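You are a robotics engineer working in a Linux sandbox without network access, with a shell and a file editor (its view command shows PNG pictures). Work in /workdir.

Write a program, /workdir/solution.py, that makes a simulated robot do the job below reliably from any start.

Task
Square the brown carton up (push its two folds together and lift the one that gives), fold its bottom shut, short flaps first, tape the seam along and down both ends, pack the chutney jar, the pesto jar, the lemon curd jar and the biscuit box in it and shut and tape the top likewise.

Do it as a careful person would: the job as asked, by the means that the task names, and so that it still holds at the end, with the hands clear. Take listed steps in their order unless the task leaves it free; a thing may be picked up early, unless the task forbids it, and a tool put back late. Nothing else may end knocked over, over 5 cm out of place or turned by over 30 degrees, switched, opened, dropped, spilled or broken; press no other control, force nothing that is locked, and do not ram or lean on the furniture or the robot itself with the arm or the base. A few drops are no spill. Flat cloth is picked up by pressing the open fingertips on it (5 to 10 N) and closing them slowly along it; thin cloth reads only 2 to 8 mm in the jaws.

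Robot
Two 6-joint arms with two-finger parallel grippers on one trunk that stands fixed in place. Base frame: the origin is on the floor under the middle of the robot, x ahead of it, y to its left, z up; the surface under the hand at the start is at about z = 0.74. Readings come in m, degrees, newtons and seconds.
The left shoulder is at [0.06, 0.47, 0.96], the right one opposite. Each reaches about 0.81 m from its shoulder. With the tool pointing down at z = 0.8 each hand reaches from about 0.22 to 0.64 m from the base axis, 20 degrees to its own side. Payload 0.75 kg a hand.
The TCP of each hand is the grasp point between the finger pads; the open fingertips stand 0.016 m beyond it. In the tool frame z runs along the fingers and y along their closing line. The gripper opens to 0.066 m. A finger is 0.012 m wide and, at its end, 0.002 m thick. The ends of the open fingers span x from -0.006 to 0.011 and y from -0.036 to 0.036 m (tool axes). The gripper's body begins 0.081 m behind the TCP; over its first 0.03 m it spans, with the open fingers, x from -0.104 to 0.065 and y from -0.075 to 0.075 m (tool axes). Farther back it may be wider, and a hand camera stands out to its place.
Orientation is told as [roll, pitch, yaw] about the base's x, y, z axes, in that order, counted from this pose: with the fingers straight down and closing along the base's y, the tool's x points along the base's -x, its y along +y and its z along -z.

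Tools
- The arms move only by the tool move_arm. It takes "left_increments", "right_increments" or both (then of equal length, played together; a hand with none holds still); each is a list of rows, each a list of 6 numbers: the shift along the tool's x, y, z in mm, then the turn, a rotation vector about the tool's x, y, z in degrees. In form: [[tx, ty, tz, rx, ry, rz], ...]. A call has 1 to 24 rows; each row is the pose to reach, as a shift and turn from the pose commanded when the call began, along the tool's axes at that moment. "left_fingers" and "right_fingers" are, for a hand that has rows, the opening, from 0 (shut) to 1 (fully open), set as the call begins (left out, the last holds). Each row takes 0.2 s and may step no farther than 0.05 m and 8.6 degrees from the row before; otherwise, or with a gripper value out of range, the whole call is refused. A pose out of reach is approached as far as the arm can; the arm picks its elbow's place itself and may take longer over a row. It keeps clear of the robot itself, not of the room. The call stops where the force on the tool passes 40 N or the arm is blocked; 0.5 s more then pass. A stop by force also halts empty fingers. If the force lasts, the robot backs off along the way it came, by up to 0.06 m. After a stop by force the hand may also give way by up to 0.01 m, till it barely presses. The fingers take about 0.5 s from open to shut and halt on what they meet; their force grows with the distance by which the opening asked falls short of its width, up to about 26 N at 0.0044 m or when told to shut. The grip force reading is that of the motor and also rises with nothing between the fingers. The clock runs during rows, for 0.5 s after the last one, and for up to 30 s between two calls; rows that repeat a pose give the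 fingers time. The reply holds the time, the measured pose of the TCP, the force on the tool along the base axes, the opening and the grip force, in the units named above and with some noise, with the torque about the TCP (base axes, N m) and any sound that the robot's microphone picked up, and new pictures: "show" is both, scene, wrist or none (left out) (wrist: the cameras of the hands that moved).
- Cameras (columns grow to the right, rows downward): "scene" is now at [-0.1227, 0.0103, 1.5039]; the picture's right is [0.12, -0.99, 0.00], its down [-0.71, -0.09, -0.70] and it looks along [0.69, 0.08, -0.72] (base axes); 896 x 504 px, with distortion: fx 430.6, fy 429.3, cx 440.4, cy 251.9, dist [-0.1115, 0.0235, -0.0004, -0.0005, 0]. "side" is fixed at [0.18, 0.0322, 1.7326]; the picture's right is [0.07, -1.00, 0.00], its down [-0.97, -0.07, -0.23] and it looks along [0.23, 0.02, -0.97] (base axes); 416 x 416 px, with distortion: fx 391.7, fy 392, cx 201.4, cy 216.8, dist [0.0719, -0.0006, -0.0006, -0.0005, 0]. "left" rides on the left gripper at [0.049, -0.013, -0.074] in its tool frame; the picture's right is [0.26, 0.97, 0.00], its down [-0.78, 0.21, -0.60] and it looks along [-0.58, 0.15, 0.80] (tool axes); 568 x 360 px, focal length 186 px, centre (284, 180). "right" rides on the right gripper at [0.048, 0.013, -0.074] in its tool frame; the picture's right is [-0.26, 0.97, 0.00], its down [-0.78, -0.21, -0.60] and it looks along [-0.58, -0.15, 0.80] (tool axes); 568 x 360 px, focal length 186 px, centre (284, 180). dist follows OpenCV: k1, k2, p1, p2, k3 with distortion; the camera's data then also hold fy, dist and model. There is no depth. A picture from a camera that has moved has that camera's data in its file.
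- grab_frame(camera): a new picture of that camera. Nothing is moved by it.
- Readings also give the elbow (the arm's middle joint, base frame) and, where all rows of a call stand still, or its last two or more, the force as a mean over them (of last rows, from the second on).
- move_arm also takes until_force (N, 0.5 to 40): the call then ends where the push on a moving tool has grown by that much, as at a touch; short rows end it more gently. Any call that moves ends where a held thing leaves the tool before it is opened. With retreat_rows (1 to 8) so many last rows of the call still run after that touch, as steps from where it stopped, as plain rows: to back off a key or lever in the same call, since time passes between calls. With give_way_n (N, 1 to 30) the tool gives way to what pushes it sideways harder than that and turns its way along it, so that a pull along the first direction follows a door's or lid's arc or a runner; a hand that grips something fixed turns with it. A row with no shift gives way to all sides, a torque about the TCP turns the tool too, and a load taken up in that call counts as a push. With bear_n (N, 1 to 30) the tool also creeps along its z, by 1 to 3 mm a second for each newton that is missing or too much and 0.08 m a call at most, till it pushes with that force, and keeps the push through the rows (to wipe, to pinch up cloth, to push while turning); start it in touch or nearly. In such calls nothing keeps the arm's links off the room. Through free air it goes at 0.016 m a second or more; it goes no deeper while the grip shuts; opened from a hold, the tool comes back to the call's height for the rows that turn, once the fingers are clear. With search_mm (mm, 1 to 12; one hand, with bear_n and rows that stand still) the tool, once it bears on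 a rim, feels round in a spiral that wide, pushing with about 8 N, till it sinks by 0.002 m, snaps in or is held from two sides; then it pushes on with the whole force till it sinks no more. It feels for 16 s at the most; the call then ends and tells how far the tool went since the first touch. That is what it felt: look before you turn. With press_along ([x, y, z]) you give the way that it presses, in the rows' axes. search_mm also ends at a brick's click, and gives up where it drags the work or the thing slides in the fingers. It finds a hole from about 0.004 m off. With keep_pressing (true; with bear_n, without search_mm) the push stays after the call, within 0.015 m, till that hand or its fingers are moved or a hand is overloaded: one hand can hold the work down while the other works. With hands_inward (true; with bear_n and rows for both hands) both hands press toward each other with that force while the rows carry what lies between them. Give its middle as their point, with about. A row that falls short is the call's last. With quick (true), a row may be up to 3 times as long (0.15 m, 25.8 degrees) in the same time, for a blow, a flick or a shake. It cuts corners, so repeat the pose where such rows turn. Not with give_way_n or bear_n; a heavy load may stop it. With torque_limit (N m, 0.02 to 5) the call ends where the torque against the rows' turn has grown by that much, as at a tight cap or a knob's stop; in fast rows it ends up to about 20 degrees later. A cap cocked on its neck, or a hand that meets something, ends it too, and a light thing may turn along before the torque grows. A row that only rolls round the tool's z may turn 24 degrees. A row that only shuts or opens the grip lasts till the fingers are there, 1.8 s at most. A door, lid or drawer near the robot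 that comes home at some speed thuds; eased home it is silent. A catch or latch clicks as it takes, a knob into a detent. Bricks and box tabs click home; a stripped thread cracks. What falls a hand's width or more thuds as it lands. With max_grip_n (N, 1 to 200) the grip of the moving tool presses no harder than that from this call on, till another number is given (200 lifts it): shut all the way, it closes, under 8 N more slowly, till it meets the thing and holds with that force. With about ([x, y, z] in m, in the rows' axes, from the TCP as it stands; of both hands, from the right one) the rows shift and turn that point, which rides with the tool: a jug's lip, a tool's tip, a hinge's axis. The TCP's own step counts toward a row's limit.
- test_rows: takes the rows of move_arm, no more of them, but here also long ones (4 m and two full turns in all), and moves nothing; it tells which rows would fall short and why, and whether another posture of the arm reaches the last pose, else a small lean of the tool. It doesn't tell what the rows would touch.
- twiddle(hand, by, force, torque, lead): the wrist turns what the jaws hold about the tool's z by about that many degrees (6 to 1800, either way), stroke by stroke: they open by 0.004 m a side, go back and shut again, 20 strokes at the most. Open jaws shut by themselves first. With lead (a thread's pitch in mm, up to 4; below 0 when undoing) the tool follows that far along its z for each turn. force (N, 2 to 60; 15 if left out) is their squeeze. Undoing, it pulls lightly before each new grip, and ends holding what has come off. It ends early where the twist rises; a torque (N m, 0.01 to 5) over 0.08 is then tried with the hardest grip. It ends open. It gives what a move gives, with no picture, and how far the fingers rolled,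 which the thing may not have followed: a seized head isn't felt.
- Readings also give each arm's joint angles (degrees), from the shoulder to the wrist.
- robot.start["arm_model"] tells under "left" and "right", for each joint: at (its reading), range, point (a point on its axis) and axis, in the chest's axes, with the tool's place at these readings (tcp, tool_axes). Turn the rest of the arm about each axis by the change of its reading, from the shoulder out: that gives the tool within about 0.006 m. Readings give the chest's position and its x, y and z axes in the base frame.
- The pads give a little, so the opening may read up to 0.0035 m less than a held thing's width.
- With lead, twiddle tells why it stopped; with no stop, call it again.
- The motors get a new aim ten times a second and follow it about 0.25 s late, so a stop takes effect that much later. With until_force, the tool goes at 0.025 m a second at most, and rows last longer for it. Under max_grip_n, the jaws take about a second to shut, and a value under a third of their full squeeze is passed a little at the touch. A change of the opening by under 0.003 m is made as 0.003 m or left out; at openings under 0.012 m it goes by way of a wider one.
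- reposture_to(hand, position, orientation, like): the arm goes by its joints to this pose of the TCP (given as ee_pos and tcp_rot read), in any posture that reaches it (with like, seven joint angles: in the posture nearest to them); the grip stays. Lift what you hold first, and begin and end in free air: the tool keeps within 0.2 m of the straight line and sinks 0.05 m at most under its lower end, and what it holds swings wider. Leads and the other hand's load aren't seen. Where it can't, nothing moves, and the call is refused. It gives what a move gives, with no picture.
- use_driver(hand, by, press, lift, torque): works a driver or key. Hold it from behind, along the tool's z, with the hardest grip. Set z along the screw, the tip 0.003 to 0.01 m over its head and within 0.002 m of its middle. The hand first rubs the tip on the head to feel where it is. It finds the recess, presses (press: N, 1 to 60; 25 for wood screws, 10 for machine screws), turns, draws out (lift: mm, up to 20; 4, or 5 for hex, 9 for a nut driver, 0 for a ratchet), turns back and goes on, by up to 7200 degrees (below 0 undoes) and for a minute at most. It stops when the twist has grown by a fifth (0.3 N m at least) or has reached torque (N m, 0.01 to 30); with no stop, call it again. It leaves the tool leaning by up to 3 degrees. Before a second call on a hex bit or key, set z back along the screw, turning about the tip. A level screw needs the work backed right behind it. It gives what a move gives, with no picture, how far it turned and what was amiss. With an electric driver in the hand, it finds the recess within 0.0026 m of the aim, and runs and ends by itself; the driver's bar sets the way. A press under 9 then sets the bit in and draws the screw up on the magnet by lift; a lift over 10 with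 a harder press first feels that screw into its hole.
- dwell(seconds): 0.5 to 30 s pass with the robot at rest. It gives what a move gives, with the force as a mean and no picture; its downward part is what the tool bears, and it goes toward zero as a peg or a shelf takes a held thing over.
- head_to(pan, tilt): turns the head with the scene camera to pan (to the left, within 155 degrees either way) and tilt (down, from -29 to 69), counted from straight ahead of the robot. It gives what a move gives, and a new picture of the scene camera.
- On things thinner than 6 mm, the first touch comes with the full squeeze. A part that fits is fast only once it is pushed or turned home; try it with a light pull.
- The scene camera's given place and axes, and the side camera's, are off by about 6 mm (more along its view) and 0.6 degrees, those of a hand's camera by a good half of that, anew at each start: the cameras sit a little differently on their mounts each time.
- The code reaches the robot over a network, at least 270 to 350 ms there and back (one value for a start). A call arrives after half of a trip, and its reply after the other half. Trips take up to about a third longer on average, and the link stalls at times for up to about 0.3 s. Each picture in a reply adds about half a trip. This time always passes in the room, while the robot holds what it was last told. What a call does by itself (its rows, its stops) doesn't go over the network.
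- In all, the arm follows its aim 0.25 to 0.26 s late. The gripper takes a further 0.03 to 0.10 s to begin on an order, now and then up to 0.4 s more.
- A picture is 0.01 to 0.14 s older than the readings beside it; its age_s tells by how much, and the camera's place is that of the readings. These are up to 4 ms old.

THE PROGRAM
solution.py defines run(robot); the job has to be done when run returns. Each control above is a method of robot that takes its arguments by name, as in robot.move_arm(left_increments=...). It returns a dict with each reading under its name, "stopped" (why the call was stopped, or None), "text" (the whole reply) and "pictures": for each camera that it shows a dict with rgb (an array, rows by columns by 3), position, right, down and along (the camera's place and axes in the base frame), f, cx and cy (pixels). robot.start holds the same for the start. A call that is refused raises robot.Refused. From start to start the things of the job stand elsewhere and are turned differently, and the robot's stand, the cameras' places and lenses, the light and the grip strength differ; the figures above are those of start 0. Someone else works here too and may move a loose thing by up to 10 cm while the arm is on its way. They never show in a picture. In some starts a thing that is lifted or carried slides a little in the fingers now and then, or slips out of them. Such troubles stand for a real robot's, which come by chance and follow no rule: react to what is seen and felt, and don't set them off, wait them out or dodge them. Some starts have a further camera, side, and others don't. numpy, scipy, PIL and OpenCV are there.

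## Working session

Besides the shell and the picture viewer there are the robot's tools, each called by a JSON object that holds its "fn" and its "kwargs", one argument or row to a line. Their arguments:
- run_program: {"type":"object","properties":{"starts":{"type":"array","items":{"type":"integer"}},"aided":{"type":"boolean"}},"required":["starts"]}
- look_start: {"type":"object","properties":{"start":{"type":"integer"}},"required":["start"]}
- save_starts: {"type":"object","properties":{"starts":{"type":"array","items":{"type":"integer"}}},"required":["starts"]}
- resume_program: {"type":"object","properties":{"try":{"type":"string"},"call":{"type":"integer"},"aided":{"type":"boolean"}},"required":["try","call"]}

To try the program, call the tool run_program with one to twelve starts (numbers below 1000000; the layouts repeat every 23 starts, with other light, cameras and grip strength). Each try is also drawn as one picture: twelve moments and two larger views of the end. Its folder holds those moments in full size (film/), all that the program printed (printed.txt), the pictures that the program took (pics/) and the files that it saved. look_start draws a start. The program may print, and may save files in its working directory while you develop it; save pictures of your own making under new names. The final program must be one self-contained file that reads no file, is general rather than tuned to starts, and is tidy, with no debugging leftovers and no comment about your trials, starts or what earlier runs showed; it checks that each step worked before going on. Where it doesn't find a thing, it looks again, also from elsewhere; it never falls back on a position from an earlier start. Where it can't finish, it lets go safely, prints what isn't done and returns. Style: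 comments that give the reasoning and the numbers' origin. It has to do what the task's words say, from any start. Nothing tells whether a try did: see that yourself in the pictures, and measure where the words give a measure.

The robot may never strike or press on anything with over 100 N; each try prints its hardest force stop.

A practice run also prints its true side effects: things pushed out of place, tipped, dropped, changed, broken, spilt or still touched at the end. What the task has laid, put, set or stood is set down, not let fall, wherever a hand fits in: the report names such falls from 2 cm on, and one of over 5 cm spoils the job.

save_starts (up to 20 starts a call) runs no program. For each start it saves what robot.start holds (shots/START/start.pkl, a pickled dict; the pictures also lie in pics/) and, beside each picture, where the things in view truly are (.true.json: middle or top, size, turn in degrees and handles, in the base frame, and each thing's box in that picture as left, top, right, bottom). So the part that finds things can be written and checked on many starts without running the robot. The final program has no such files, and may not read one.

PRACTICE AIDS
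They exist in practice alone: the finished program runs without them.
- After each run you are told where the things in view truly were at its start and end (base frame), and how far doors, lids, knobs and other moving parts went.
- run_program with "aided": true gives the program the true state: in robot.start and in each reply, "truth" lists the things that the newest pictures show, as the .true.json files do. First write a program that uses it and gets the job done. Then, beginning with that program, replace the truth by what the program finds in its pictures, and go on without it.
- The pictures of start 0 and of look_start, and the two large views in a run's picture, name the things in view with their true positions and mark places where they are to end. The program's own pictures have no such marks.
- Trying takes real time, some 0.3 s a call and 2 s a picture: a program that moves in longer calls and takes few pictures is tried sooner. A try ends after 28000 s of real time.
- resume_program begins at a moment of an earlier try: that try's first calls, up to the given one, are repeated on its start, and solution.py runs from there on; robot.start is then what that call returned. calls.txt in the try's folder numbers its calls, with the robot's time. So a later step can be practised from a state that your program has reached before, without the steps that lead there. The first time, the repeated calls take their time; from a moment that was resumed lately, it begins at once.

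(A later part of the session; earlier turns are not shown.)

```bash
cd /workdir; cat src/e_flaps.py src/g_turn.py src/z_run.py
```

```text
# ----------------------------------------------------------------------------
# Folding the upper flaps.  They spring back to half their angle, and the empty carton slides at 0.5 N, so a
# hand always holds what is folded and takes up the other one's push.
# ----------------------------------------------------------------------------
def squared(carton):
    """The standing carton, exactly level and square."""
    along = unit(flat(carton.along))
    return carton.but(axes=np.column_stack([along, np.cross(Z, along), Z]), corner=90.0)


def on_flap(carton, side, angle, radius, clear=0.0):
    """The point `clear` off the outer face of a flap that is bent by `angle`, `radius` from its crease."""
    crease, outward = carton.crease(side)
    return crease + turn(np.cross(outward, Z), angle) @ (Z * radius + outward * clear)


def against(carton, side, angle):
    """The direction that folds this flap further."""
    return on_flap(carton, side, angle, 0, -1) - carton.crease(side)[0]


def nip(carton, side, angle, back, tilt, offset):
    """The hand that pinches a flap, leaning by `tilt` in its plane toward `back`, where its camera is."""
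    flap = on_flap(carton, side, angle, 1) - carton.crease(side)[0]
    s, c = np.sin(np.radians(tilt)), np.cos(np.radians(tilt))
    return tips_at(on_flap(carton, side, angle, 0.034) + back * offset, tool_axes(-flap * c - back * s, back * c - flap * s))


def backed(pose, by):
    return pose[0] - pose[1][:, 2] * by, pose[1]


def check_unmoved(job, doubt):
    """With the hands poised over it, see that nobody has moved the carton while they were on their way."""
    before = job.carton
    if np.linalg.norm(job.locate(doubt).crease(NEAR)[0] - before.crease(NEAR)[0]) > 0.008:
        raise Failed("the carton has been moved")


def take_flaps(job, holds):
    """Pinch flaps with {arm: function that gives its pose on a carton}.  Returns the carton as last seen."""
    body = job.body
    for _ in range(3):
        for arm, hold in holds.items():
            body.travel({arm: backed(hold(job.carton), 0.07)}, fingers={arm: 0.8})
        carton = job.locate(STANDING)
        body.place({arm: backed(hold(carton), 0.05) for arm, hold in holds.items()})
        body.move({arm: hold(carton) for arm, hold in holds.items()}, step=0.015)
        body.grip(dict.fromkeys(holds, 0))
        if all(map(holds_card, holds)):
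            return carton
        leave_flaps(body, *holds)
    raise Failed("the hands do not get hold of the flaps")


def leave_flaps(body, *arms):
    body.grip(dict.fromkeys(arms, 0.7))
    body.move({arm: backed(arm.goal, 0.06) for arm in arms})


def loosen_short_flaps(job):
    """Bend each stiff short flap in a pinch: a push would shear the open tube."""
    body, right = job.body, job.body.right
    for side in (FAR, NEAR):
        def hold(carton, angle=None):
            back = np.cross(Z, carton.wall(NEAR)[1])
            return nip(carton, side, carton.upper[side] if angle is None else angle, back, 15, -0.015)

        if job.carton.upper[side] < 10:
            carton = take_flaps(job, {right: hold})
            body.move({right: [hold(carton, angle) for angle in (10, 20, 31, 42, 33, 25)]}, step=0.01, swing=4)
            leave_flaps(body, right)
            job.carton.upper[side] = 18
    job.locate(STANDING)


def on_short_flaps(body, carton, angle, reach):
    """Each hand's pose and its way to push: the left one's shut tips, which lead, on the near flap, and one of
    the right one's open fingers on the far flap, in the end `reach` from its crease.
    """
    lead = np.clip(1.2 * angle, angle, 92)
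    near = on_flap(carton, NEAR, lead, np.interp(lead, (-42, -15, 30), (0.07, 0.06, 0.05)), 0.005)
    far = on_flap(carton, FAR, angle, np.interp(angle, (-42, -15, 45, 60), (0.066, 0.058, 0.058, reach)))
    poses = {body.left: tips_at(near, leaning(-carton.along, np.interp(lead, (-25, 30, 60, 90), (65, 40, 40, 50)))),
             body.right: tips_at(far + carton.axes @ vec(0.0345, 0.018, 0.002), tool_axes(-Z, carton.side))}
    return poses, {body.left: against(carton, NEAR, lead), body.right: against(carton, FAR, angle)}


def push_short_flaps(body, carton, angle, reach):
    """Push both short flaps from `angle` till they lie level.

    In a tube that is not quite square their corners wedge against the long flaps.  That would square the
    tube, did the push not pin it to the table: so wherever the push passes some 15 N, the hands let up.
    """
    for _ in range(20):
        poses, ways = on_short_flaps(body, carton, angle, reach)
        body.move(poses, push={arm: way * 4 for arm, way in ways.items()}, step=0.01)
        if any(arm.lag @ way > 0.013 for arm, way in ways.items()):
            body.move({arm: (arm.pose[0] - way * 0.002, arm.goal[1]) for arm, way in ways.items()},
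                      push=dict.fromkeys(ways, 0 * Z), step=0.015)
            angle = min(angle + 3, 88)
        elif angle < 88:
            angle = min(angle + (18 if angle < 30 else 10), 88)
        else:
            return
    raise Failed("the short flaps jam")


def fold_short_flaps(job):
    """Push the short flaps in against each other, which squares the tube, and leave the right hand holding both.

    Their edges end up 50 mm apart, and its open fingers span 70: it has to be within 5 mm of the middle.
    """
    body = job.body
    left, right = body.arms
    carton, reach = squared(job.locate(STANDING)), 0.066
    angle = min(*carton.upper[:2], 45) - 14
    poses = on_short_flaps(body, carton, angle, reach)[0]
    for arm in (right, left):
        body.travel({arm: (poses[arm][0] + Z * 0.05, poses[arm][1])}, fingers={arm: arm is right})
    check_unmoved(job, STANDING)
    for tolerance in (0.004, 0.004, 0.005, 0.006):
        body.place(on_short_flaps(body, carton, angle, reach)[0], step=0.015)
        push_short_flaps(body, carton, angle + 18, reach)
        carton = squared(job.locate(HELD, guess=carton.but(upper=(100, 90, *carton.upper[2:]))))
        miss = (carton.mouth - right.tips) @ carton.along
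        if abs(miss) < tolerance:
            break
        # From 65 degrees on the finger does not slide on its flap but drags the carton, so it has to let go.
        angle, reach = 40, np.clip(reach + miss / 2, 0.06, 0.07)
        stages = [on_short_flaps(body, carton, stage, reach)[0] for stage in (72, 56, angle)]
        body.move({arm: [poses[arm] for poses in stages] for arm in body.arms}, push=dict.fromkeys(body.arms, 0 * Z), step=0.012)
        carton = squared(job.locate(HELD, guess=carton.but(upper=(52, 48, *carton.upper[2:]))))
    else:
        raise Failed("the right hand does not come to rest between the short flaps")
    a = carton.along
    body.move({left: [left.shifted(Z * 0.03 + a * 0.02), left.shifted(Z * 0.11 + a * 0.08)]}, push={left: 0 * Z})
    body.move({right: right.shifted(-Z * 0.003)}, push={right: -Z * 5})
    body.move({left: left.shifted(Y * 0.12 + Z * 0.04)})
    body.travel({left: PARKED})
    job.carton.upper[:2] = 90


def push_flap(job, arm, side, hand, stages):
    """Fold a long flap through stages of angle and force.  The fingertips' lag tells when it jams."""
    for angle, force in stages:
        way = against(job.carton, side, angle)
        job.body.move({arm: hand(angle)}, push={arm: way * force}, step=0.01)
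        if arm.lag @ way > 0.022:
            raise Failed("a long flap jams")
    job.carton.upper[side] = min(angle, 90)


def check_shut(job, arm):
    """Fingertips that press on shut flaps are 7 mm over the short flaps' creases, and up to 8 more as they lean."""
    if not 0 < arm.tips[2] - job.carton.mouth[2] < 0.019:
        raise Failed("a long flap does not lie flat")


def fold_left_flap(job):
    """Half shut, the left flap keeps the short ones down, and the right hand can leave from under it."""
    body = job.body
    left, right = body.arms
    carton = squared(job.locate(HELD))
    a, s = carton.along, carton.side

    def hand(angle):
        lean = np.clip(130 - angle, 50, 78)  # low, to pass under the right hand
        return tips_at(on_flap(carton, LEFT, angle, np.interp(angle, (-48, -20), (0.07, 0.063)), 0.004),
                       tool_axes(leaning(s, lean)[:, 2], a))

    first = min(carton.upper[LEFT], -8) - 22
    point, axes = hand(first)
    body.travel({left: (point + Z * 0.05 - s * 0.03, axes)}, fingers={left: 0})
    body.place({left: hand(first)})
    push_flap(job, left, LEFT, hand, [(angle, 3) for angle in (-20, -5, 5, 15, 25, 35, 44, 52)])
    if (job.locate(HELD).centre - carton.centre) @ s > 0.008:
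        raise Failed("the left flap jams, and the carton slides")
    body.move({right: right.shifted(Z * 0.1 + s * 0.02)}, push={right: 0 * Z})
    push_flap(job, left, LEFT, hand, ((62, 4), (75, 4), (90, 4), (97, 6)))  # from 10 N on, shut fingertips pierce the card
    check_shut(job, left)


def fold_right_flap(job):
    body, right = job.body, job.body.right
    body.move({right: right.shifted(job.carton.side * 0.08 + Z * 0.02)}, fingers={right: 0})
    carton = squared(job.locate(HELD))
    a, s = carton.along, carton.side

    def hand(angle):
        axes = turn(s, -12) @ turn(a, -np.interp(angle, (-45, -15, 12), (55, 48, 30))) @ tool_axes(-Z, a)
        return tips_at(on_flap(carton, RIGHT, angle, np.interp(angle, (-45, -15), (0.07, 0.06)), 0.004) - a * 0.03, axes)

    first = min(carton.upper[RIGHT], 0) - 16
    point, axes = hand(first)
    body.travel({right: (point + Z * 0.05, axes)})
    body.place({right: hand(first)}, step=0.015)
    # A crease that has never been bent takes 7 N at about 16 degrees.
    stages = (-15, 3), (3, 4), (12, 7), (20, 7), (30, 5), (45, 4), (60, 4), (75, 4), (90, 4), (94, 6)
    push_flap(job, right, RIGHT, hand, [stage for stage in stages if stage[0] > first + 5])
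    check_shut(job, right)


def hold_seam(job):
    """The left hand lets its flap spring up and comes down on it again, open, astride the seam's near end."""
    body = job.body
    left, right = body.arms
    carton = squared(job.locate(HELD))
    a, s = carton.along, carton.side

    def hand(angle, radius, roll=12):
        axes = turn(a, roll) @ leaning(-a, 35)  # rolled, so that the left finger comes down first
        return tips_at(on_flap(carton, LEFT, angle, radius, 0.005) + a * 0.062 + axes[:, 1] * np.sign(axes[:, 1] @ s) * 0.034, axes)

    body.move({left: [left.shifted(Z * 0.03 - s * 0.005), left.shifted(Z * 0.07 - s * 0.04)]}, push={left: 0 * Z}, step=0.012)
    body.move({left: left.shifted(Z * 0.03 + a * 0.04)}, fingers={left: 1})
    point, axes = hand(25, 0.055)
    body.travel({left: (point + Z * 0.03, axes)})
    body.place({left: hand(28, 0.055)}, step=0.015)
    body.move({left: [hand(50, 0.052), hand(70, 0.048), hand(88, 0.044)]}, push={left: -Z * 3}, step=0.01)
    body.move({left: hand(96, 0.042, 0)}, push={left: -Z * 9}, step=0.01)
    body.move({right: right.shifted(Z * 0.1 + s * 0.05)}, push={right: 0 * Z})
    body.move({right: right.shifted(Z * 0.05 + s * 0.05)}, fingers={right: 1})
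    check_shut(job, left)
    if job.locate(HELD).upper[2:].min() < 78:
        raise Failed("the long flaps do not lie flat")


def fold_flaps(job):
    """Shut the upper end.  Long flaps that have been folded before keep the short ones down by themselves."""
    if job.locate(STANDING).upper[2:].max() < 30:
        if job.carton.lower.min() < 45:
            loosen_short_flaps(job)
        fold_short_flaps(job)
    fold_left_flap(job)
    fold_right_flap(job)
    hold_seam(job)


# ----------------------------------------------------------------------------
# Turning the carton upright and opening its top for the hand.
# ----------------------------------------------------------------------------
def turn_over(job):
    """Squeeze the long walls and turn the carton half round between the hands.

    The right hand's open fingertips stand square on their wall and grip it; the left one's shut, slanting tips
    slide on theirs and are only the pivot.
    """
    body = job.body
    left, right = body.arms
    level, lifted = TABLE + 0.103, TABLE + 0.172  # by its centre of gravity; high enough for its corners to swing
    landed = TABLE + FLAP + HEIGHT + BOARD - (level - TABLE)

    def hands(place, yaw, roll, height, gap=0.0):
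        # The right hand begins and ends rolled by 45 degrees, and its wrist is raised a little, or it would
        # meet the table.  The left one leans far enough to clear the carton, but keeps its camera above the jars.
        a, s = heading(yaw), heading(yaw + 90)
        middle, half = flat(place) + Z * height, WIDTH / 2 + BOARD + gap
        back = turn(s, -45 - roll) @ a
        return {right: tips_at(middle + s * half, tool_axes(-s - back * back[2] * 0.17, back)),
                left: tips_at(middle - s * half, leaning(s, np.interp(height, (level, lifted), (44, 58))))}

    def squeeze(yaw, force):
        return {left: heading(yaw + 90) * force, right: heading(yaw + 90) * -force}

    if job.carton.lower.min() > 45:
        return
    for _ in range(3):
        start = job.locate(TAPED).centre, bearing(job.carton.along) % 360
        body.travel(hands(*start, 0, 0.97, 0.05), fingers={left: 0, right: 1})
        body.place(hands(*start, 0, level, 0.02))
        if np.linalg.norm(job.locate(TAPED).centre - start[0]) < 0.006:
            break
        body.move(hands(*start, 0, 0.97, 0.05))
    body.move(hands(*start, 0, level), step=0.006)
    body.move({}, push=squeeze(start[1], 7), rest=2)
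    job.aloft = body.arms
    body.move(hands(*start, 0, level + 0.028), step=0.01)
    end = job.free_place(0.08, 0.38, -0.07, 0.02), 170
    body.move(hands(*end, 0, lifted), push=squeeze(end[1], 7), step=0.01, swing=4)
    for roll in (45, 90, 135, 180):
        body.move(hands(*end, roll, lifted), step=0.01)
    body.move(hands(*end, 180, landed + 0.02), step=0.01, swing=4)
    body.move(hands(*end, 180, landed), step=0.006)
    job.aloft = ()
    body.move(hands(*end, 180, landed + 0.002, 0.02), push=squeeze(end[1], 0), step=0.008)
    body.move(hands(*end, 180, 0.97, 0.05))
    body.travel({left: PARKED, right: PARKED})
    job.locate(STANDING, guess=standing(end[0], heading(end[1]), shut=True))


def spread_flaps(job):
    """Carry the carton by its long flaps to where it is packed, and bend all four flaps out by 55 degrees.

    They come back to about 27, which lets the hand in.  Opposite flaps are bent together, or the carton would rise.
    """
    body = job.body
    left, right = body.arms

    def long_hold(arm, carton, angle=None):
        side, tilt, offset = (LEFT, 10, 0.025) if arm is left else (RIGHT, -15, -0.01)
        return nip(carton, side, carton.upper[side] if angle is None else angle, carton.along, tilt, offset)

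    def short_hold(arm, carton, angle=None):
        side, back, tilt, offset = (NEAR, -carton.side, 10, 0) if arm is left else (FAR, carton.side, 19, 0.01)
        return nip(carton, side, carton.upper[side] if angle is None else angle, back, tilt, offset)

    def bend(hold, stages):
        body.move({arm: [hold(arm, *stage) for stage in stages] for arm in body.arms}, step=0.01, swing=4)

    carton = take_flaps(job, {arm: functools.partial(long_hold, arm) for arm in (right, left)})
    goal = standing(job.free_place(0.06, 0.34, -0.055, 0.015), ALONG, shut=True)
    raised = changes(height=0.008)
    job.aloft = body.arms
    bend(long_hold, [(carton.changed(raised), -10), (goal.changed(raised), -15), (goal, -35), (goal, -56), (goal, -28)])
    job.aloft = ()
    leave_flaps(body, left, right)
    body.move({arm: arm.shifted(Z * 0.03) for arm in body.arms})
    body.travel({left: PARKED})
    job.locate(STANDING, guess=goal.but(upper=(0, 0, -26, -26)))
    carton = take_flaps(job, {arm: functools.partial(short_hold, arm) for arm in (right, left)})
    bend(short_hold, [(carton, angle) for angle in (-15, -30, -42, -54, -40, -28)])
    leave_flaps(body, left, right)
    body.travel({left: PARKED, right: PARKED})
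    if job.locate(STANDING, guess=carton.but(upper=-26)).upper.max() > -15:
        raise Failed("the top flaps do not stay spread")


# ----------------------------------------------------------------------------
# The job.
# ----------------------------------------------------------------------------
def let_go(job):
    """Set down whatever is held, and bring the hands clear."""
    body = job.body
    left, right = body.arms
    if job.aloft:
        arms, job.aloft = job.aloft, ()
        body.feel(dict.fromkeys(arms, -Z), 0.12, lag=0.005)
    if job.carried:
        put_back(job)
    gun = job.gun_home and holds_gun(right)
    if gun:
        body.move({right: [right.shifted(Z * 0.08), right.shifted(Z * 0.1 + job.carton.side * 0.15)]},
                  push={right: 0 * Z}, step=0.012)
    else:
        right.nose, right.load = Z * TIP, (0.0, Z)
    free = [left] if gun else body.arms
    body.move({}, fingers={arm: 0.5 if holds_card(arm) else min(arm.gap / 0.066, 1) for arm in free},
              push=dict.fromkeys(free, 0 * Z), rest=3)
    low = [arm for arm in free if arm.tips[2] < 1.0]
    if low:
        body.move({arm: [backed(arm.goal, 0.03), (flat(backed(arm.goal, 0.05)[0]) + Z * 1.02, arm.goal[1])] for arm in low},
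                  step=0.015)
    for arm in free:
        body.travel({arm: PARKED})
    if gun:
        return_gun(job)


def look_again(job, stage):
    """Find out what a mishap has made of the carton."""
    carton = job.carton
    if stage is square_up:
        upright = standing(carton.centre, unit(flat(carton.along)))
        job.relocate(*((lying(*flat_frame(carton), corner), LYING) for corner in (2, 28)),
                     *((upright.but(corner=corner), STANDING) for corner in (30, 60, 85)))
    elif stage is turn_over:
        job.relocate((carton, TAPED), (standing(carton.centre, carton.along, shut=True), STANDING))
    elif stage is not get_ready:
        sprung = np.minimum(carton.upper, 50), (50, 50, 0, 0), (80, 80, 40, 0), (80, 80, 45, 45), 90, -22
        job.relocate(*((carton.but(upper=upper), STANDING) for upper in (carton.upper, *sprung)))


STAGES = ((get_ready, "finding the things"), (square_up, "squaring the carton up"),
          (seal, "shutting and taping the bottom"), (turn_over, "turning the carton upright"),
          (spread_flaps, "spreading the top flaps"), (pack, "packing"), (seal, "shutting and taping the top"))
TRIES = 4


def see_through(job, stage, name):
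    """Do a stage, beginning it anew after a mishap.  Tells whether it is done."""
    mishaps = Failed, job.body.robot.Refused
    for attempt in range(TRIES):
        try:
            if attempt:
                look_again(job, stage)
            stage(job)
            return True
        except mishaps as mishap:
            print(f"While {name}: {mishap}.")
        for _ in range(TRIES):
            with contextlib.suppress(*mishaps):
                let_go(job)
                break
    return False


def run(robot):
    job = Job(robot)
    for index, (stage, name) in enumerate(STAGES):
        if not see_through(job, stage, name):
            print("Not done: " + ", ".join(name for _, name in STAGES[index:]) + ".")
            return
    print("The carton is packed, shut and taped.")
```

```bash
cd /workdir; cat src/h_pack.py; cat dev/hooks.py
```

```text
# ----------------------------------------------------------------------------
# Packing, by the left hand.
# ----------------------------------------------------------------------------
# Places in the carton: along and across from its middle, then the hand's heading from the seam's, its tilt and
# its roll.  Found by a search for the widest gap (9 mm) between things, fingers, gripper and boards.
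JAR_SLOTS = (-0.059, -0.015, -37, 12, -7), (-0.021, 0.034, -95, 21, -1), (0.059, 0.033, -93, 15, 9)
BISCUIT_SLOT = 0.022, -0.033, 1, -1, -9
DEPTH = 0.018  # of the fingertips below a thing's top


class Thing:
    """A jar, or with `way` for its long direction the biscuit box; `top` is the middle of its top."""

    def __init__(self, top, way=None):
        self.top, self.way = top, way
        self.jar = way is None
        self.width, self.height = JAR if self.jar else BISCUITS

    def near(self, other, within):
        return self.jar == other.jar and np.linalg.norm(self.top - other.top) < within

    def posts(self):
        ends = [self.top] if self.jar else np.linspace(self.top - self.way * 0.025, self.top + self.way * 0.025, 3)
        return posts(ends, 0.027, self.top[2])


def things_in(job, view, around, half):
    """The things near `around` that are not in the carton."""
    found = [*map(Thing, find_jars(view, around, half)), *(Thing(*box) for box in find_biscuits(view, around, half))]
    return [thing for thing in found if (abs((thing.top - job.carton.centre) @ job.carton.axes)[:2] > (0.11, 0.085)).any()]


def sight_things(job):
    """The things still to pack, nearest to the left shoulder first.

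    A thing counts once two pictures agree on its place; a pattern on the table shifts between them.
    """
    left, middle = job.body.left, job.tray.mean(0)
    things, seen, packed = [], [], sum(thing.jar for thing in job.packed)
    for swing, back in ((0, 0.14), (25, 0.1), (0, 0.2), (-25, 0.1), (0, 0.05), (25, 0.18)):
        out = turn(Z, swing) @ unit(flat(middle - left.shoulder))
        job.body.travel({left: tips_at(flat(middle) - out * back + Z * 1.0, leaning(out, 10))}, fingers={left: 1})
        found = things_in(job, job.eyes.look("left"), middle, 0.27)
        for thing in found:
            if any(thing.near(other, 0.007) for other in seen):
                things = [other for other in things if not thing.near(other, 0.04)] + [thing]
        seen += found
        if len(things) + len(job.packed) >= 4 and sum(thing.jar for thing in things) + packed == 3:
            break
    return sorted(things, key=lambda thing: np.linalg.norm(thing.top - left.shoulder))


def holding(top, out, tilt):
    return tips_at(top - Z * DEPTH, leaning(out, tilt))


def elbow_room(job, pose, others):
    obstacles = np.vstack([posts([], 0, 0), *(other.posts() for other in others)])
    return min(0.012, *(leeway(job.body.left, (pose[0] + Z * up, pose[1]), obstacles, job.carton) for up in (0, 0.03)))


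def thing_grasp(job, thing, tilt, others):
    """How good the best way to take a thing is, and the hand's heading and tilt for it: as near to `tilt` as may be."""
    out = bearing(thing.top - job.body.left.shoulder)
    yaws = range(-60, 61, 10) if thing.jar else [wrap(bearing(thing.way) - out, 180)]
    return max((elbow_room(job, holding(thing.top, heading(out + yaw), lean), others)
                - 0.0004 * abs(lean - tilt) - 0.00003 * abs(yaw - 10), out + yaw, lean)
               for yaw in yaws for lean in range(tilt - 6, 58, 3))


def take_thing(job, thing, tilt, others):
    """Look again from ever closer, and grip.  Returns the hand's heading and tilt."""
    body, left = job.body, job.body.left
    _, yaw, lean = thing_grasp(job, thing, tilt, others)
    for stand_off in (0.09, 0.05):
        point, axes = holding(thing.top, heading(yaw), lean)
        over = point + unit(Z - axes[:, 2]) * stand_off, axes
        body.travel({left: over}, fingers={left: 1})
        body.settle(left)
        seen = [other for other in things_in(job, job.eyes.look("left"), thing.top, 0.08) if thing.near(other, 0.025)]
        if not seen:
            raise Failed("a thing is no longer where it was")
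        thing.top, thing.way = seen[0].top, seen[0].way
        if not thing.jar:
            yaw += wrap(bearing(thing.way) - yaw, 180)
    body.move({left: holding(thing.top, heading(yaw), lean)}, step=0.012)
    body.grip({left: 0}, max_grip_n=200 if thing.jar else 12)  # a hard grip would dent the biscuit box
    job.carried = thing, left.goal
    check_hold(left, thing)
    return yaw, lean


def check_hold(arm, thing):
    if abs(arm.gap + 0.0015 - thing.width) > 0.004:
        raise Failed("the left hand has no proper hold of what it is to pack")


def stand(job):
    """Let go of the thing that the left hand has stood on the tray."""
    body, left = job.body, job.body.left
    body.grip({left: 1}, max_grip_n=200)
    job.carried = None
    body.move({left: left.shifted(unit(Z - left.goal[1][:, 2]) * 0.06)})


def put_back(job):
    """Bring the carried thing back to where it was taken, if it is still in the hand."""
    body, left = job.body, job.body.left
    thing, (point, axes) = job.carried
    if left.gap > thing.width / 2:
        if np.linalg.norm(left.goal[0] - point) > 0.02:
            body.move({left: [(flat(left.goal[0]) + Z * 1.0, left.goal[1]), (flat(point) + Z * 1.0, axes)]}, step=0.015)
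            body.place({left: (point + Z * 0.03, axes)}, step=0.015)
            body.feel({left: -Z}, 0.04, lag=0.003)
    stand(job)


def bring_nearer(job, thing, yaw, lean, tilt, others):
    """A far thing is only reached with a slanting hand: stand it on the tray's emptied part to take it anew."""
    body, left = job.body, job.body.left
    obstacles = np.vstack([posts([], 0, 0), *(other.posts() for other in others)])

    def merit(top):
        return min(thing_grasp(job, Thing(top, thing.way), tilt, others)[0], distance(top[None] - Z, obstacles) - 0.035,
                   elbow_room(job, holding(top, heading(yaw), lean), others))

    top = max(flat(midline(job.tray, 0.12, 9)) + Z * thing.top[2], key=merit)
    body.move({left: [left.shifted(Z * 0.02), holding(top + Z * 0.02, heading(yaw), lean)]}, step=0.02)
    body.move({left: holding(top, heading(yaw), lean)}, step=0.008)
    stand(job)
    thing.top = top


def put_in(job, thing, slot):
    """Carry the held thing over the spread flaps and set it down in its place."""
    body, left = job.body, job.body.left
    along, across, yaw, tilt, roll = slot

    def hand(up):
        carton = squared(job.carton)
        lean = carton.axes @ turn(Z, yaw) @ turn(X, roll)
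        floor = TABLE + 2 * BOARD + 0.001 + thing.width / 2 * abs(np.sin(np.radians(roll)))
        foot = flat(carton.centre) + carton.axes @ vec(along, across, floor + up)
        return tips_at(foot + lean @ Z * (thing.height - DEPTH), lean @ leaning(-X, tilt))

    middle = flat(job.carton.centre)
    near = unit(flat(left.shoulder - middle))
    body.move({left: [left.shifted(Z * 0.04), left.shifted(Z * 0.1 + unit(flat(left.shoulder - left.tips)) * 0.03)]}, step=0.015)
    check_hold(left, thing)
    body.move({left: [(middle + near * 0.22 + Z * 1.0, left.goal[1]), (middle + near * 0.08 + Z * 1.0, hand(0)[1])]}, step=0.02)
    middle = flat(job.locate(STANDING).centre)
    body.move({left: (middle * 0.3 + flat(hand(0)[0]) * 0.7 + Z * 0.95, hand(0)[1])}, step=0.015)
    body.place({left: hand(0.085)}, step=0.012)
    check_hold(left, thing)
    body.move({left: hand(0.012)}, step=0.01)
    body.feel({left: -Z}, 0.024, lag=0.003)
    body.grip({left: min(1, (thing.width + 0.009) / 0.066)}, max_grip_n=200)
    job.packed.append(thing)
    job.carried = None
    body.move({left: [left.shifted(Z * 0.02 - left.goal[1][:, 2] * 0.02), ((middle + flat(hand(0)[0])) / 2 + Z * 0.94, hand(0)[1]),
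                      (middle + near * 0.08 + Z * 0.97, hand(0)[1])]}, step=0.012)
    body.move({left: (middle + near * 0.18 + Z * 1.02, hand(0)[1])})


def pack_next(job):
    things = sight_things(job)
    if not things:
        raise Failed("not all things to pack are to be seen")
    thing, *others = things
    slot = JAR_SLOTS[sum(other.jar for other in job.packed)] if thing.jar else BISCUIT_SLOT
    yaw, lean = take_thing(job, thing, slot[3], others)
    if lean > slot[3] + 6:
        bring_nearer(job, thing, yaw, lean, slot[3], others)
        take_thing(job, thing, slot[3], others)
    put_in(job, thing, slot)


def pack(job):
    while len(job.packed) < 4:
        pack_next(job)
    job.body.travel({job.body.left: PARKED})

# ======================= development hooks =======================
import builtins,pickle,os,glob,sys,traceback,time as _time
np.set_printoptions(precision=4, suppress=True, linewidth=200)
_log=open('log.txt','a') if os.path.exists('.link') else None
def log(*a):
    builtins.print(*a,file=_log,flush=True) if _log else builtins.print(*a)
A=vec
def ii(v,k=1): return '('+' '.join('%.0f'%(x*k) for x in v)+')'
def true_carton(T,top=False):
    g=lambda n:T.get('brown carton '+n)
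    c=T['brown carton']; new=c.get('at',0)
    fresh=lambda n:g(n) is not None and g(n).get('at',0)>=new-3
    w=[n for n in('left wall','back wall','right wall') if fresh(n)] or ['left wall']
    up=unit(A(*g(w[0])['axis'])); corner=g(w[0])['now']; corner=180-corner if w[0]=='back wall' else corner
    for n,sg in(('back bottom',1),('front top',1),('back top',-1),('front bottom',-1)):
        if fresh(n+' flap'): a=A(*g(n+' flap')['axis'])*sg; break
    else: a=heading(c['yaw'])
    a=unit(a-(a@up)*up); ax=np.column_stack([a,np.cross(up,a),up])
    ang=lambda e:[(g(n+' '+e+' flap') or {}).get('now',0) for n in('right','left','back','front')]
    C=Carton(np.zeros(3),ax,corner,ang('bottom'),ang('top')); C.centre=A(*c['centre'])-C.wall(LEFT)[0]
    if top or (top is None and up[2]<-.5):
        C=Carton(C.centre,ax*(-1,1,-1),180-corner,C.lower[[1,0,2,3]],C.upper[[1,0,2,3]])
    return C
def cstr(C): return '%s yaw %.0f tilt %.0f c%.0f u%s'%(ii(C.centre,1000),bearing(C.along),np.degrees(np.arccos(min(1,abs(C.up[2])))),C.corner,ii(C.upper))+(' l'+ii(C.lower) if np.abs(C.lower).max()>4 and np.abs(C.lower-90).max()>4 else '')
_Body=Body
class Body(_Body):
    def __init__(s,robot):
        _Body.__init__(s,robot); s.n=0; s.T={}; s.time=0; s.note(robot.start)
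    def note(s,r):
        for t in r.get('truth') or []: s.T[t['name']]=dict(t,at=s.n)
        s.time=r.get('time_s',s.time)
        if r.get('stopped'): log('STOPPED',s.n,r['stopped'][:110],where())
        ex=[l for l in r['text'].split('\n') if l and not l.startswith(('left_','right_','chest','head pan','time_s','taken','left joints allow','right joints allow','stops so far','stopped in'))]
        if ex: log('  [%d]'%s.n,' | '.join(ex)[:200])
    def call(s,name,**k):
        r=_Body.call(s,name,**k); s.n+=1; s.note(r)
        if name=='move_arm': _trace.write('%d %s %s\n'%(s.n,where(),' '.join('%s%s lag%s F%s g%.1f q5 %.0f'%(a.name[0],ii(a.pose[0]+a.pose[1]@a.nose,1000),ii(a.lag,1000),ii(a.force),a.gap*1000,a.joints[4]) for a in s.arms if a.name+'_increments' in k))); _trace.flush()
        if name=='move_arm' and s.T and where().split(':')[0] in WATCH:
            w=where(); s.call('grab_frame',camera='scene'); o='      T '+cstr(true_carton(s.T,None)).replace('tilt 0 ','').split(' l(')[0] if 'brown carton' in s.T else ''
            if s.right.nose[0]>.05: o+=gun_truth(s)
            _trace.write(o+'\n')
        return r
WATCH=()
def gun_truth(b):
    t=b.T.get('red tape gun'); R=b.right
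    if not t or t['at']<b.n-1 or not t.get('handles'): return ' gun?'
    c=A(*t['centre']); h=A(*t['handles'][0]); Gm=R.pose[1]@GUN_AXES
    d0=Gm@unit(A(.093,.018,0)); d=unit(c-h); ax=np.cross(d0,d); Gt=turn(ax,np.degrees(np.arcsin(np.linalg.norm(ax))))@Gm
    r=c+Gt@A(.141,-.0505,0); C=true_carton(b.T,None); F=squared(C).axes; top=C.centre+Z*(HEIGHT/2+BOARD/2)
    r0=R.pose[0]+R.pose[1]@ROLLER; rg=R.goal[0]+R.goal[1]@ROLLER; phi=lambda G:np.degrees(np.arctan2(-G[2,0],-G[:,0]@F[:,0]))
    if not hasattr(b,'shift'): b.shift=b.job.carton.centre-C.centre
    r0=r0-b.shift; rg=rg-b.shift; dt=R.pose[1].T@d
    return ' | roller%s read%s goal%s phi %.0f %.0f %.0f tool%s seat %.1f %.1f'%(ii((r-top)@F,1000),ii((r0-top)@F,1000),ii((rg-top)@F,1000),phi(Gt),phi(Gm),phi(R.goal[1]@GUN_AXES),ii((r-r0)@R.pose[1]@GUN_AXES,1000),np.degrees(np.arctan2(dt[2],dt[0])),np.degrees(np.arcsin(dt[1])))
_trace=open('trace.txt' if _log else os.devnull,'a')
def where():
    f=sys._getframe(2)
    while f and f.f_code.co_name in('call','send','move','place','settle','grip','travel','feel','note','locate','look','fit','reposture','peek','roll','bend','push_short_flaps','push_flap'): f=f.f_back
    return '%s:%d'%(f.f_code.co_name,f.f_lineno) if f else ''
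_Eyes=Eyes
class Eyes(_Eyes):
    def look(s,camera='scene'):
        v=_Eyes.look(s,camera); v.n=s.body.n; return v
    def fit(s,carton,doubt,views,*a,**k):
        before=pickle.dumps((carton.__dict__,doubt,[(v.n,v.camera,v.joints) for v in views],s.errors,a,k))
        r=_Eyes.fit(s,carton,doubt,views,*a,**k); s.shares=r[1]; s.fits=getattr(s,'fits',0)+1
        with open('fits.pkl' if _log else os.devnull,'ab') as f: pickle.dump((s.body.n,before,s.body.T),f)
        return r
_Job=Job
class Job(_Job):
    def __init__(s,robot):
        _Job.__init__(s,robot); s.hist={}; s.body.job=s
    def locate(s,*a,**k):
        s.eyes.fits=0
        try: C=_Job.locate(s,*a,**k)
        except Failed: s.compare(None); raise
        s.body.__dict__.pop('shift',0); s.compare(C); return C
    def compare(s,C):
        b=s.body; o='#%d %s sh%s%s'%(b.n,where(),ii(s.eyes.shares,100),' x%d'%s.eyes.fits if s.eyes.fits>1 else '')
        if 'brown carton' in b.T:
            t=true_carton(b.T,None); o+=' T '+cstr(t)
            if C: o+=' | d%s r%s c%.0f u%s'%(ii(C.centre-t.centre,1000),ii(rotvec(C.axes@t.axes.T)),C.corner-t.corner,ii(C.upper-t.upper))
        elif C: o+=' E '+cstr(C)
        log(o)
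    def peek(s,tag=''):
        """the truth alone"""
        b=s.body
        if b.T: b.call('grab_frame',camera='scene')
        if 'brown carton' in b.T: log('#%d %s %s T %s'%(b.n,where(),tag,cstr(true_carton(b.T,None))))
    def mark(s,tag):
        b=s.body; own={k:(v.__dict__ if isinstance(v,_Carton) else [t.__dict__ for t in v] if k=='packed' else v) for k,v in s.__dict__.items() if k not in('body','eyes','hist')}
        s.hist[tag]=pickle.dumps(dict(n=b.n,T=b.T,own=own,errors=s.eyes.errors,left=b.left.__dict__,right=b.right.__dict__))
        if _log: pickle.dump(s.hist,open('hist.pkl','wb'))
        log('== %s call %d t %.0f'%(tag,b.n,b.time))
    def restore(s,run,tag):
        b=s.body; s.hist=pickle.load(open(glob.glob('/workdir/runs/%s/hist.pkl'%run)[0],'rb')); st=pickle.loads(s.hist[tag])
        b.n=st['n']; b.T=st['T']; s.eyes.errors=st['errors']; s.__dict__.update(st['own'])
        if s.carton: s.carton=Carton(*[s.carton[k] for k in('centre','axes','corner','upper','lower')])
        s.packed=[Thing(t['top'],t['way']) for t in s.packed]
        for a in b.arms: a.__dict__.update(st[a.name])
_Carton=Carton
def dev(robot,steps,resume=None):
    """resume=(run, name of the step to begin with)"""
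    job=Job(robot); names=[s.__name__ for s in steps]; names=[n+"'"*names[:i].count(n) for i,n in enumerate(names)]
    if resume: job.restore(*resume)
    try:
        for name,step in list(zip(names,steps))[names.index(resume[1]) if resume else 0:]:
            job.mark(name); step(job)
        job.mark('end'); job.peek('end')
    except Exception as e:
        log('FAILED',job.body.n,repr(e),*['%s:%d'%(f.name,f.lineno) for f in traceback.extract_tb(e.__traceback__)[1:]]); job.peek('failed')
    job.body.call('head_to',pan=150,tilt=-25)
    return job

_take_gun=take_gun
def take_gun(job):
    global GUN_AXES,ROLLER
    GUN_AXES,ROLLER=seated(SEAT); _take_gun(job); b=job.body
    if b.T:
        b.call('grab_frame',camera='right'); b.call('grab_frame',camera='scene'); log('#%d gun'%(b.n-1),gun_truth(b)[-40:],'gap %.1f'%(b.right.gap*1000))
GUN_AXES,ROLLER=seated(SEAT)
_find_seat=find_seat
def find_seat(job,carton):
    b=job.body; g=''
    try: r=_find_seat(job,carton)
    except Failed: log('#%d seat?'%b.n,gun_truth(b) if b.T else ''); raise
    log('#%d seat %.1f dz %.0f'%(b.n,r,(SEAT-r)*3.5),gun_truth(b)[-40:] if b.T else '')
    global GUN_AXES,ROLLER
    GUN_AXES,ROLLER=seated(r); return r
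def taped(view,start,along,across,length,f=taped):
    c=view.strip(start,along,across,length); c=c.reshape(-1,20,141,3)[:,6:14].mean(1); a=abs(np.arange(141)-70)
    log('  tape #%d'%view.n,ii(np.linalg.norm(c[:,(a>=8)&(a<=18)].mean(1)-c[:,(a>=30)&(a<=42)].mean(1),axis=1),100)); return f(view,start,along,across,length)
```

```bash
cd /workdir; cat /tmp/a.py; cat src/b_vision2.py
```

```text
import glob
exec(''.join(open(f).read() for f in sorted(glob.glob('/workdir/src/*.py'))))
u=open('/workdir/dev/u1.py').read(); exec(u[u.index('def roller_at'):u.index('def fwall')])
R=Arm('right')
for M,shut in (((.355,-.07),0),((.385,-.04),0),((.40,-.04),0),((.34,-.055),1),((.365,-.03),1)):
    C=standing(vec(*M,0),ALONG,shut)
    print(M,shut)
    for sl in (125,135,140,145):
        o=[]
        for roll,yaw in ((0,-15),(0,-25),(-10,-15),(-15,-15),(-15,-20),(-20,-20),(-25,-15),(-25,-25)):
            d=[]
            for h in (-.043,0.005):
                p=roller_at(C,50,-.115,h,sl,roll,yaw); w=p[0]-p[1][:,2]*HAND-R.shoulder; d.append(np.linalg.norm(w))
            q=R.postures(p)
            o.append('%d,%d: %.0f %s'%(roll,yaw,max(d)*1000,'q5 %.0f room %.0f'%(q[0][4],room(q[0])) if q else '-'))
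        print('  ',sl,' | '.join(o))


# ----------------------------------------------------------------------------
# The other things.  Each is sought in a plan: the picture as it would fall on the level of the thing's top.
# ----------------------------------------------------------------------------
TRAY_FLOOR = TABLE + 0.004
JAR = vec(0.052, 0.069)  # width between the jaws, height
BISCUITS = vec(0.045, 0.06)


class Plan:
    """A square of `half` metres around `centre` at 1 mm a pixel; rows run along x, columns along y."""

    def __init__(self, view, centre, half):
        self.half = round(half * 1000)
        self.centre = centre
        cells = np.indices((2 * self.half + 1,) * 2).reshape(2, -1).T
        pixels = view.project(self.point(cells)).reshape(2 * self.half + 1, -1, 2)
        self.log = np.log(np.nan_to_num(view.sample(view.rgb, pixels)) + 6)
        self.red, self.green, self.blue = np.moveaxis(self.log, 2, 0)

    def point(self, cells):
        return self.centre + (np.asarray(cells) - self.half) / 1000 @ np.eye(3)[:2]

    def blobs(self, mask, least):
        """Middle, long direction, length and width of each patch of at least `least` square millimetres."""
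        labels, count = ndimage.label(cv2.morphologyEx(mask.astype(np.uint8), cv2.MORPH_OPEN, np.ones((3, 3))))
        for label in 1 + np.flatnonzero(np.bincount(labels.ravel(), minlength=count + 1)[1:] >= least):
            points = self.point(np.argwhere(labels == label))
            way = np.linalg.eigh(np.cov(points.T))[1][:, 2]
            across = np.cross(Z, way)
            ends = np.percentile(points @ np.column_stack([way, across]), (0.5, 99.5), axis=0)
            yield way * ends[:, 0].mean() + across * ends[:, 1].mean() + Z * self.centre[2], way, *(ends[1] - ends[0])


def best_cell(score):
    return np.array(np.unravel_index(score.argmax(), score.shape))


def find_jars(view, around, half):
    """The middles of the lids: even discs of 24 mm radius, golden or glaring, with an edge all round."""
    plan = Plan(view, flat(around) + Z * (TRAY_FLOOR + JAR[1]), half)
    smooth = cv2.GaussianBlur(plan.log, (0, 0), 1)

    def step(way, inner, outer):
        ends = [cv2.warpAffine(smooth, np.column_stack([np.eye(2), way[:2] * radius]), smooth.shape[:2])
                for radius in (inner, outer)]
        change = np.linalg.norm(ends[1] - ends[0], axis=2)
        return change / (change + 0.2)

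    ways = [heading(angle) for angle in range(0, 360, 15)]
    edges = np.sort([step(way, 22, 26) for way in ways], axis=0)
    rough = np.mean([step(way, 14, 18) for way in ways[::2]], axis=0)
    tint, orange = plan.red - plan.blue, plan.red - plan.green
    gold = (tint > 0.2) & (orange > -0.12) & (orange < 0.33 * tint) | (plan.green > np.log(225))
    score = (edges.mean(0) + edges[:8].mean(0) - rough) / 2 * cv2.blur(gold.astype(np.float32), (31, 31)) ** 2
    found = []
    while score.max() > 0.36:
        cell = best_cell(score)
        found.append(plan.point(cell))
        cv2.circle(score, cell[::-1].tolist(), 45, 0, -1)
    return found


def find_biscuits(view, around, half):
    """Middle and long direction of the biscuit box's top: pale, with a dark frame of 39 by 72 mm round its name.

    Glare and blur take most of the frame's contrast, so only its shape counts.
    """
    plan = Plan(view, flat(around) + Z * (TRAY_FLOOR + BISCUITS[1]), half)
    pale = (plan.red - plan.blue < 0.28) & (plan.green - plan.red < 0.1) & (plan.blue > np.log(100))
    layers = np.dstack([cv2.GaussianBlur(plan.blue, (0, 0), 1), pale]).astype(np.float32)
    rows, columns = abs(np.mgrid[-39:40, -20:21])
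    frame = np.exp(-(np.maximum(rows - 36, columns - 19.3) / 3) ** 2)
    pattern = -np.float32(frame + 0.25 * np.exp(-(rows / 9) ** 2 - (columns / 13) ** 2))

    def match(yaw):
        turning = cv2.getRotationMatrix2D((plan.half,) * 2, -yaw, 1)
        light, white = cv2.split(cv2.warpAffine(layers, turning, layers.shape[:2]))
        steps = []
        for axis, size, edge in ((0, (30, 3), 36), (1, (3, 62), 19)):
            line = cv2.blur(light, size)
            steps += [np.roll(line, sign * (edge - 7), axis) - np.roll(line, sign * edge, axis) for sign in (1, -1)]
        shape = np.pad(cv2.matchTemplate(light, pattern, cv2.TM_CCOEFF_NORMED), ((39, 39), (20, 20)))
        score = shape * np.clip(np.min(steps, 0) / 0.04, 0, 1) * cv2.blur(white, (29, 61)) ** 2
        cell = best_cell(score)
        return score.max(), yaw, (cv2.invertAffineTransform(turning) @ (*cell[::-1], 1))[::-1]

    rough = max(map(match, range(-90, 90, 6)), key=lambda entry: entry[0])[1]
    score, yaw, cell = max(map(match, range(rough - 4, rough + 5)), key=lambda entry: entry[0])
    return [(plan.point(cell), heading(yaw))] if score > 0.73 else []


def find_tray(view):
    """Points round the rim of the green tray."""
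    plan = Plan(view, vec(0.5, 0.15, TABLE + 0.01), 0.36)
    green = (plan.green - plan.red > 0.15) & (plan.green - plan.blue > 0.05)
    green = ndimage.binary_opening(green, iterations=2)
    labels = ndimage.label(ndimage.maximum_filter(green, 61))[0] * green  # what stands on it cuts it in pieces
    cells = np.argwhere(labels == 1 + np.bincount(labels.ravel(), minlength=2)[1:].argmax())
    return rim(plan.point(cv2.boxPoints(cv2.minAreaRect(cells.astype(np.float32))))) if len(cells) > 3000 else None


def rim(corners):
    return np.vstack([np.linspace(a, b, 20) for a, b in zip(corners, np.roll(corners, 1, 0))])


def find_gun(view, around, half):
    """The front end of the tape gun's red handle (21 by 131 mm) and the way from there to its nose.

    The roll's red hub tells which end is the front.  From afar the handle's flank shows too, so it is
    sought at half its height; from close above, at its top.
    """
    plan = Plan(view, flat(around) + Z * (TABLE + (0.04 if view.arm else 0.029)), half)
    blobs = list(plan.blobs((plan.red - plan.green > 0.33) & (plan.green - plan.blue < 0.5 * (plan.red - plan.green)), 600))
    for (middle, way, length, width), (hub, *_) in itertools.permutations(blobs, 2):
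        if 0.11 < length < 0.175 and width < 0.07 and 0.08 < abs((hub - middle) @ way) < 0.17:
            way = way * np.sign((hub - middle) @ way)
            return middle + way * (length / 2 if view.arm else 0.066), way
    return None


def find_table_edge(view):
    """How far ahead the table begins: coming toward the robot, the first darkening right across it."""
    plan = Plan(view, vec(0.25, -0.1, TABLE), 0.3)
    pale = np.where(plan.red - plan.blue < 0.25, plan.blue, np.nan)
    drop = np.nanmedian(pale[238:388] - plan.blue[230:380], axis=1)
    return plan.point((234 + np.flatnonzero(drop > 0.2).max(initial=0), 0))[0]
```

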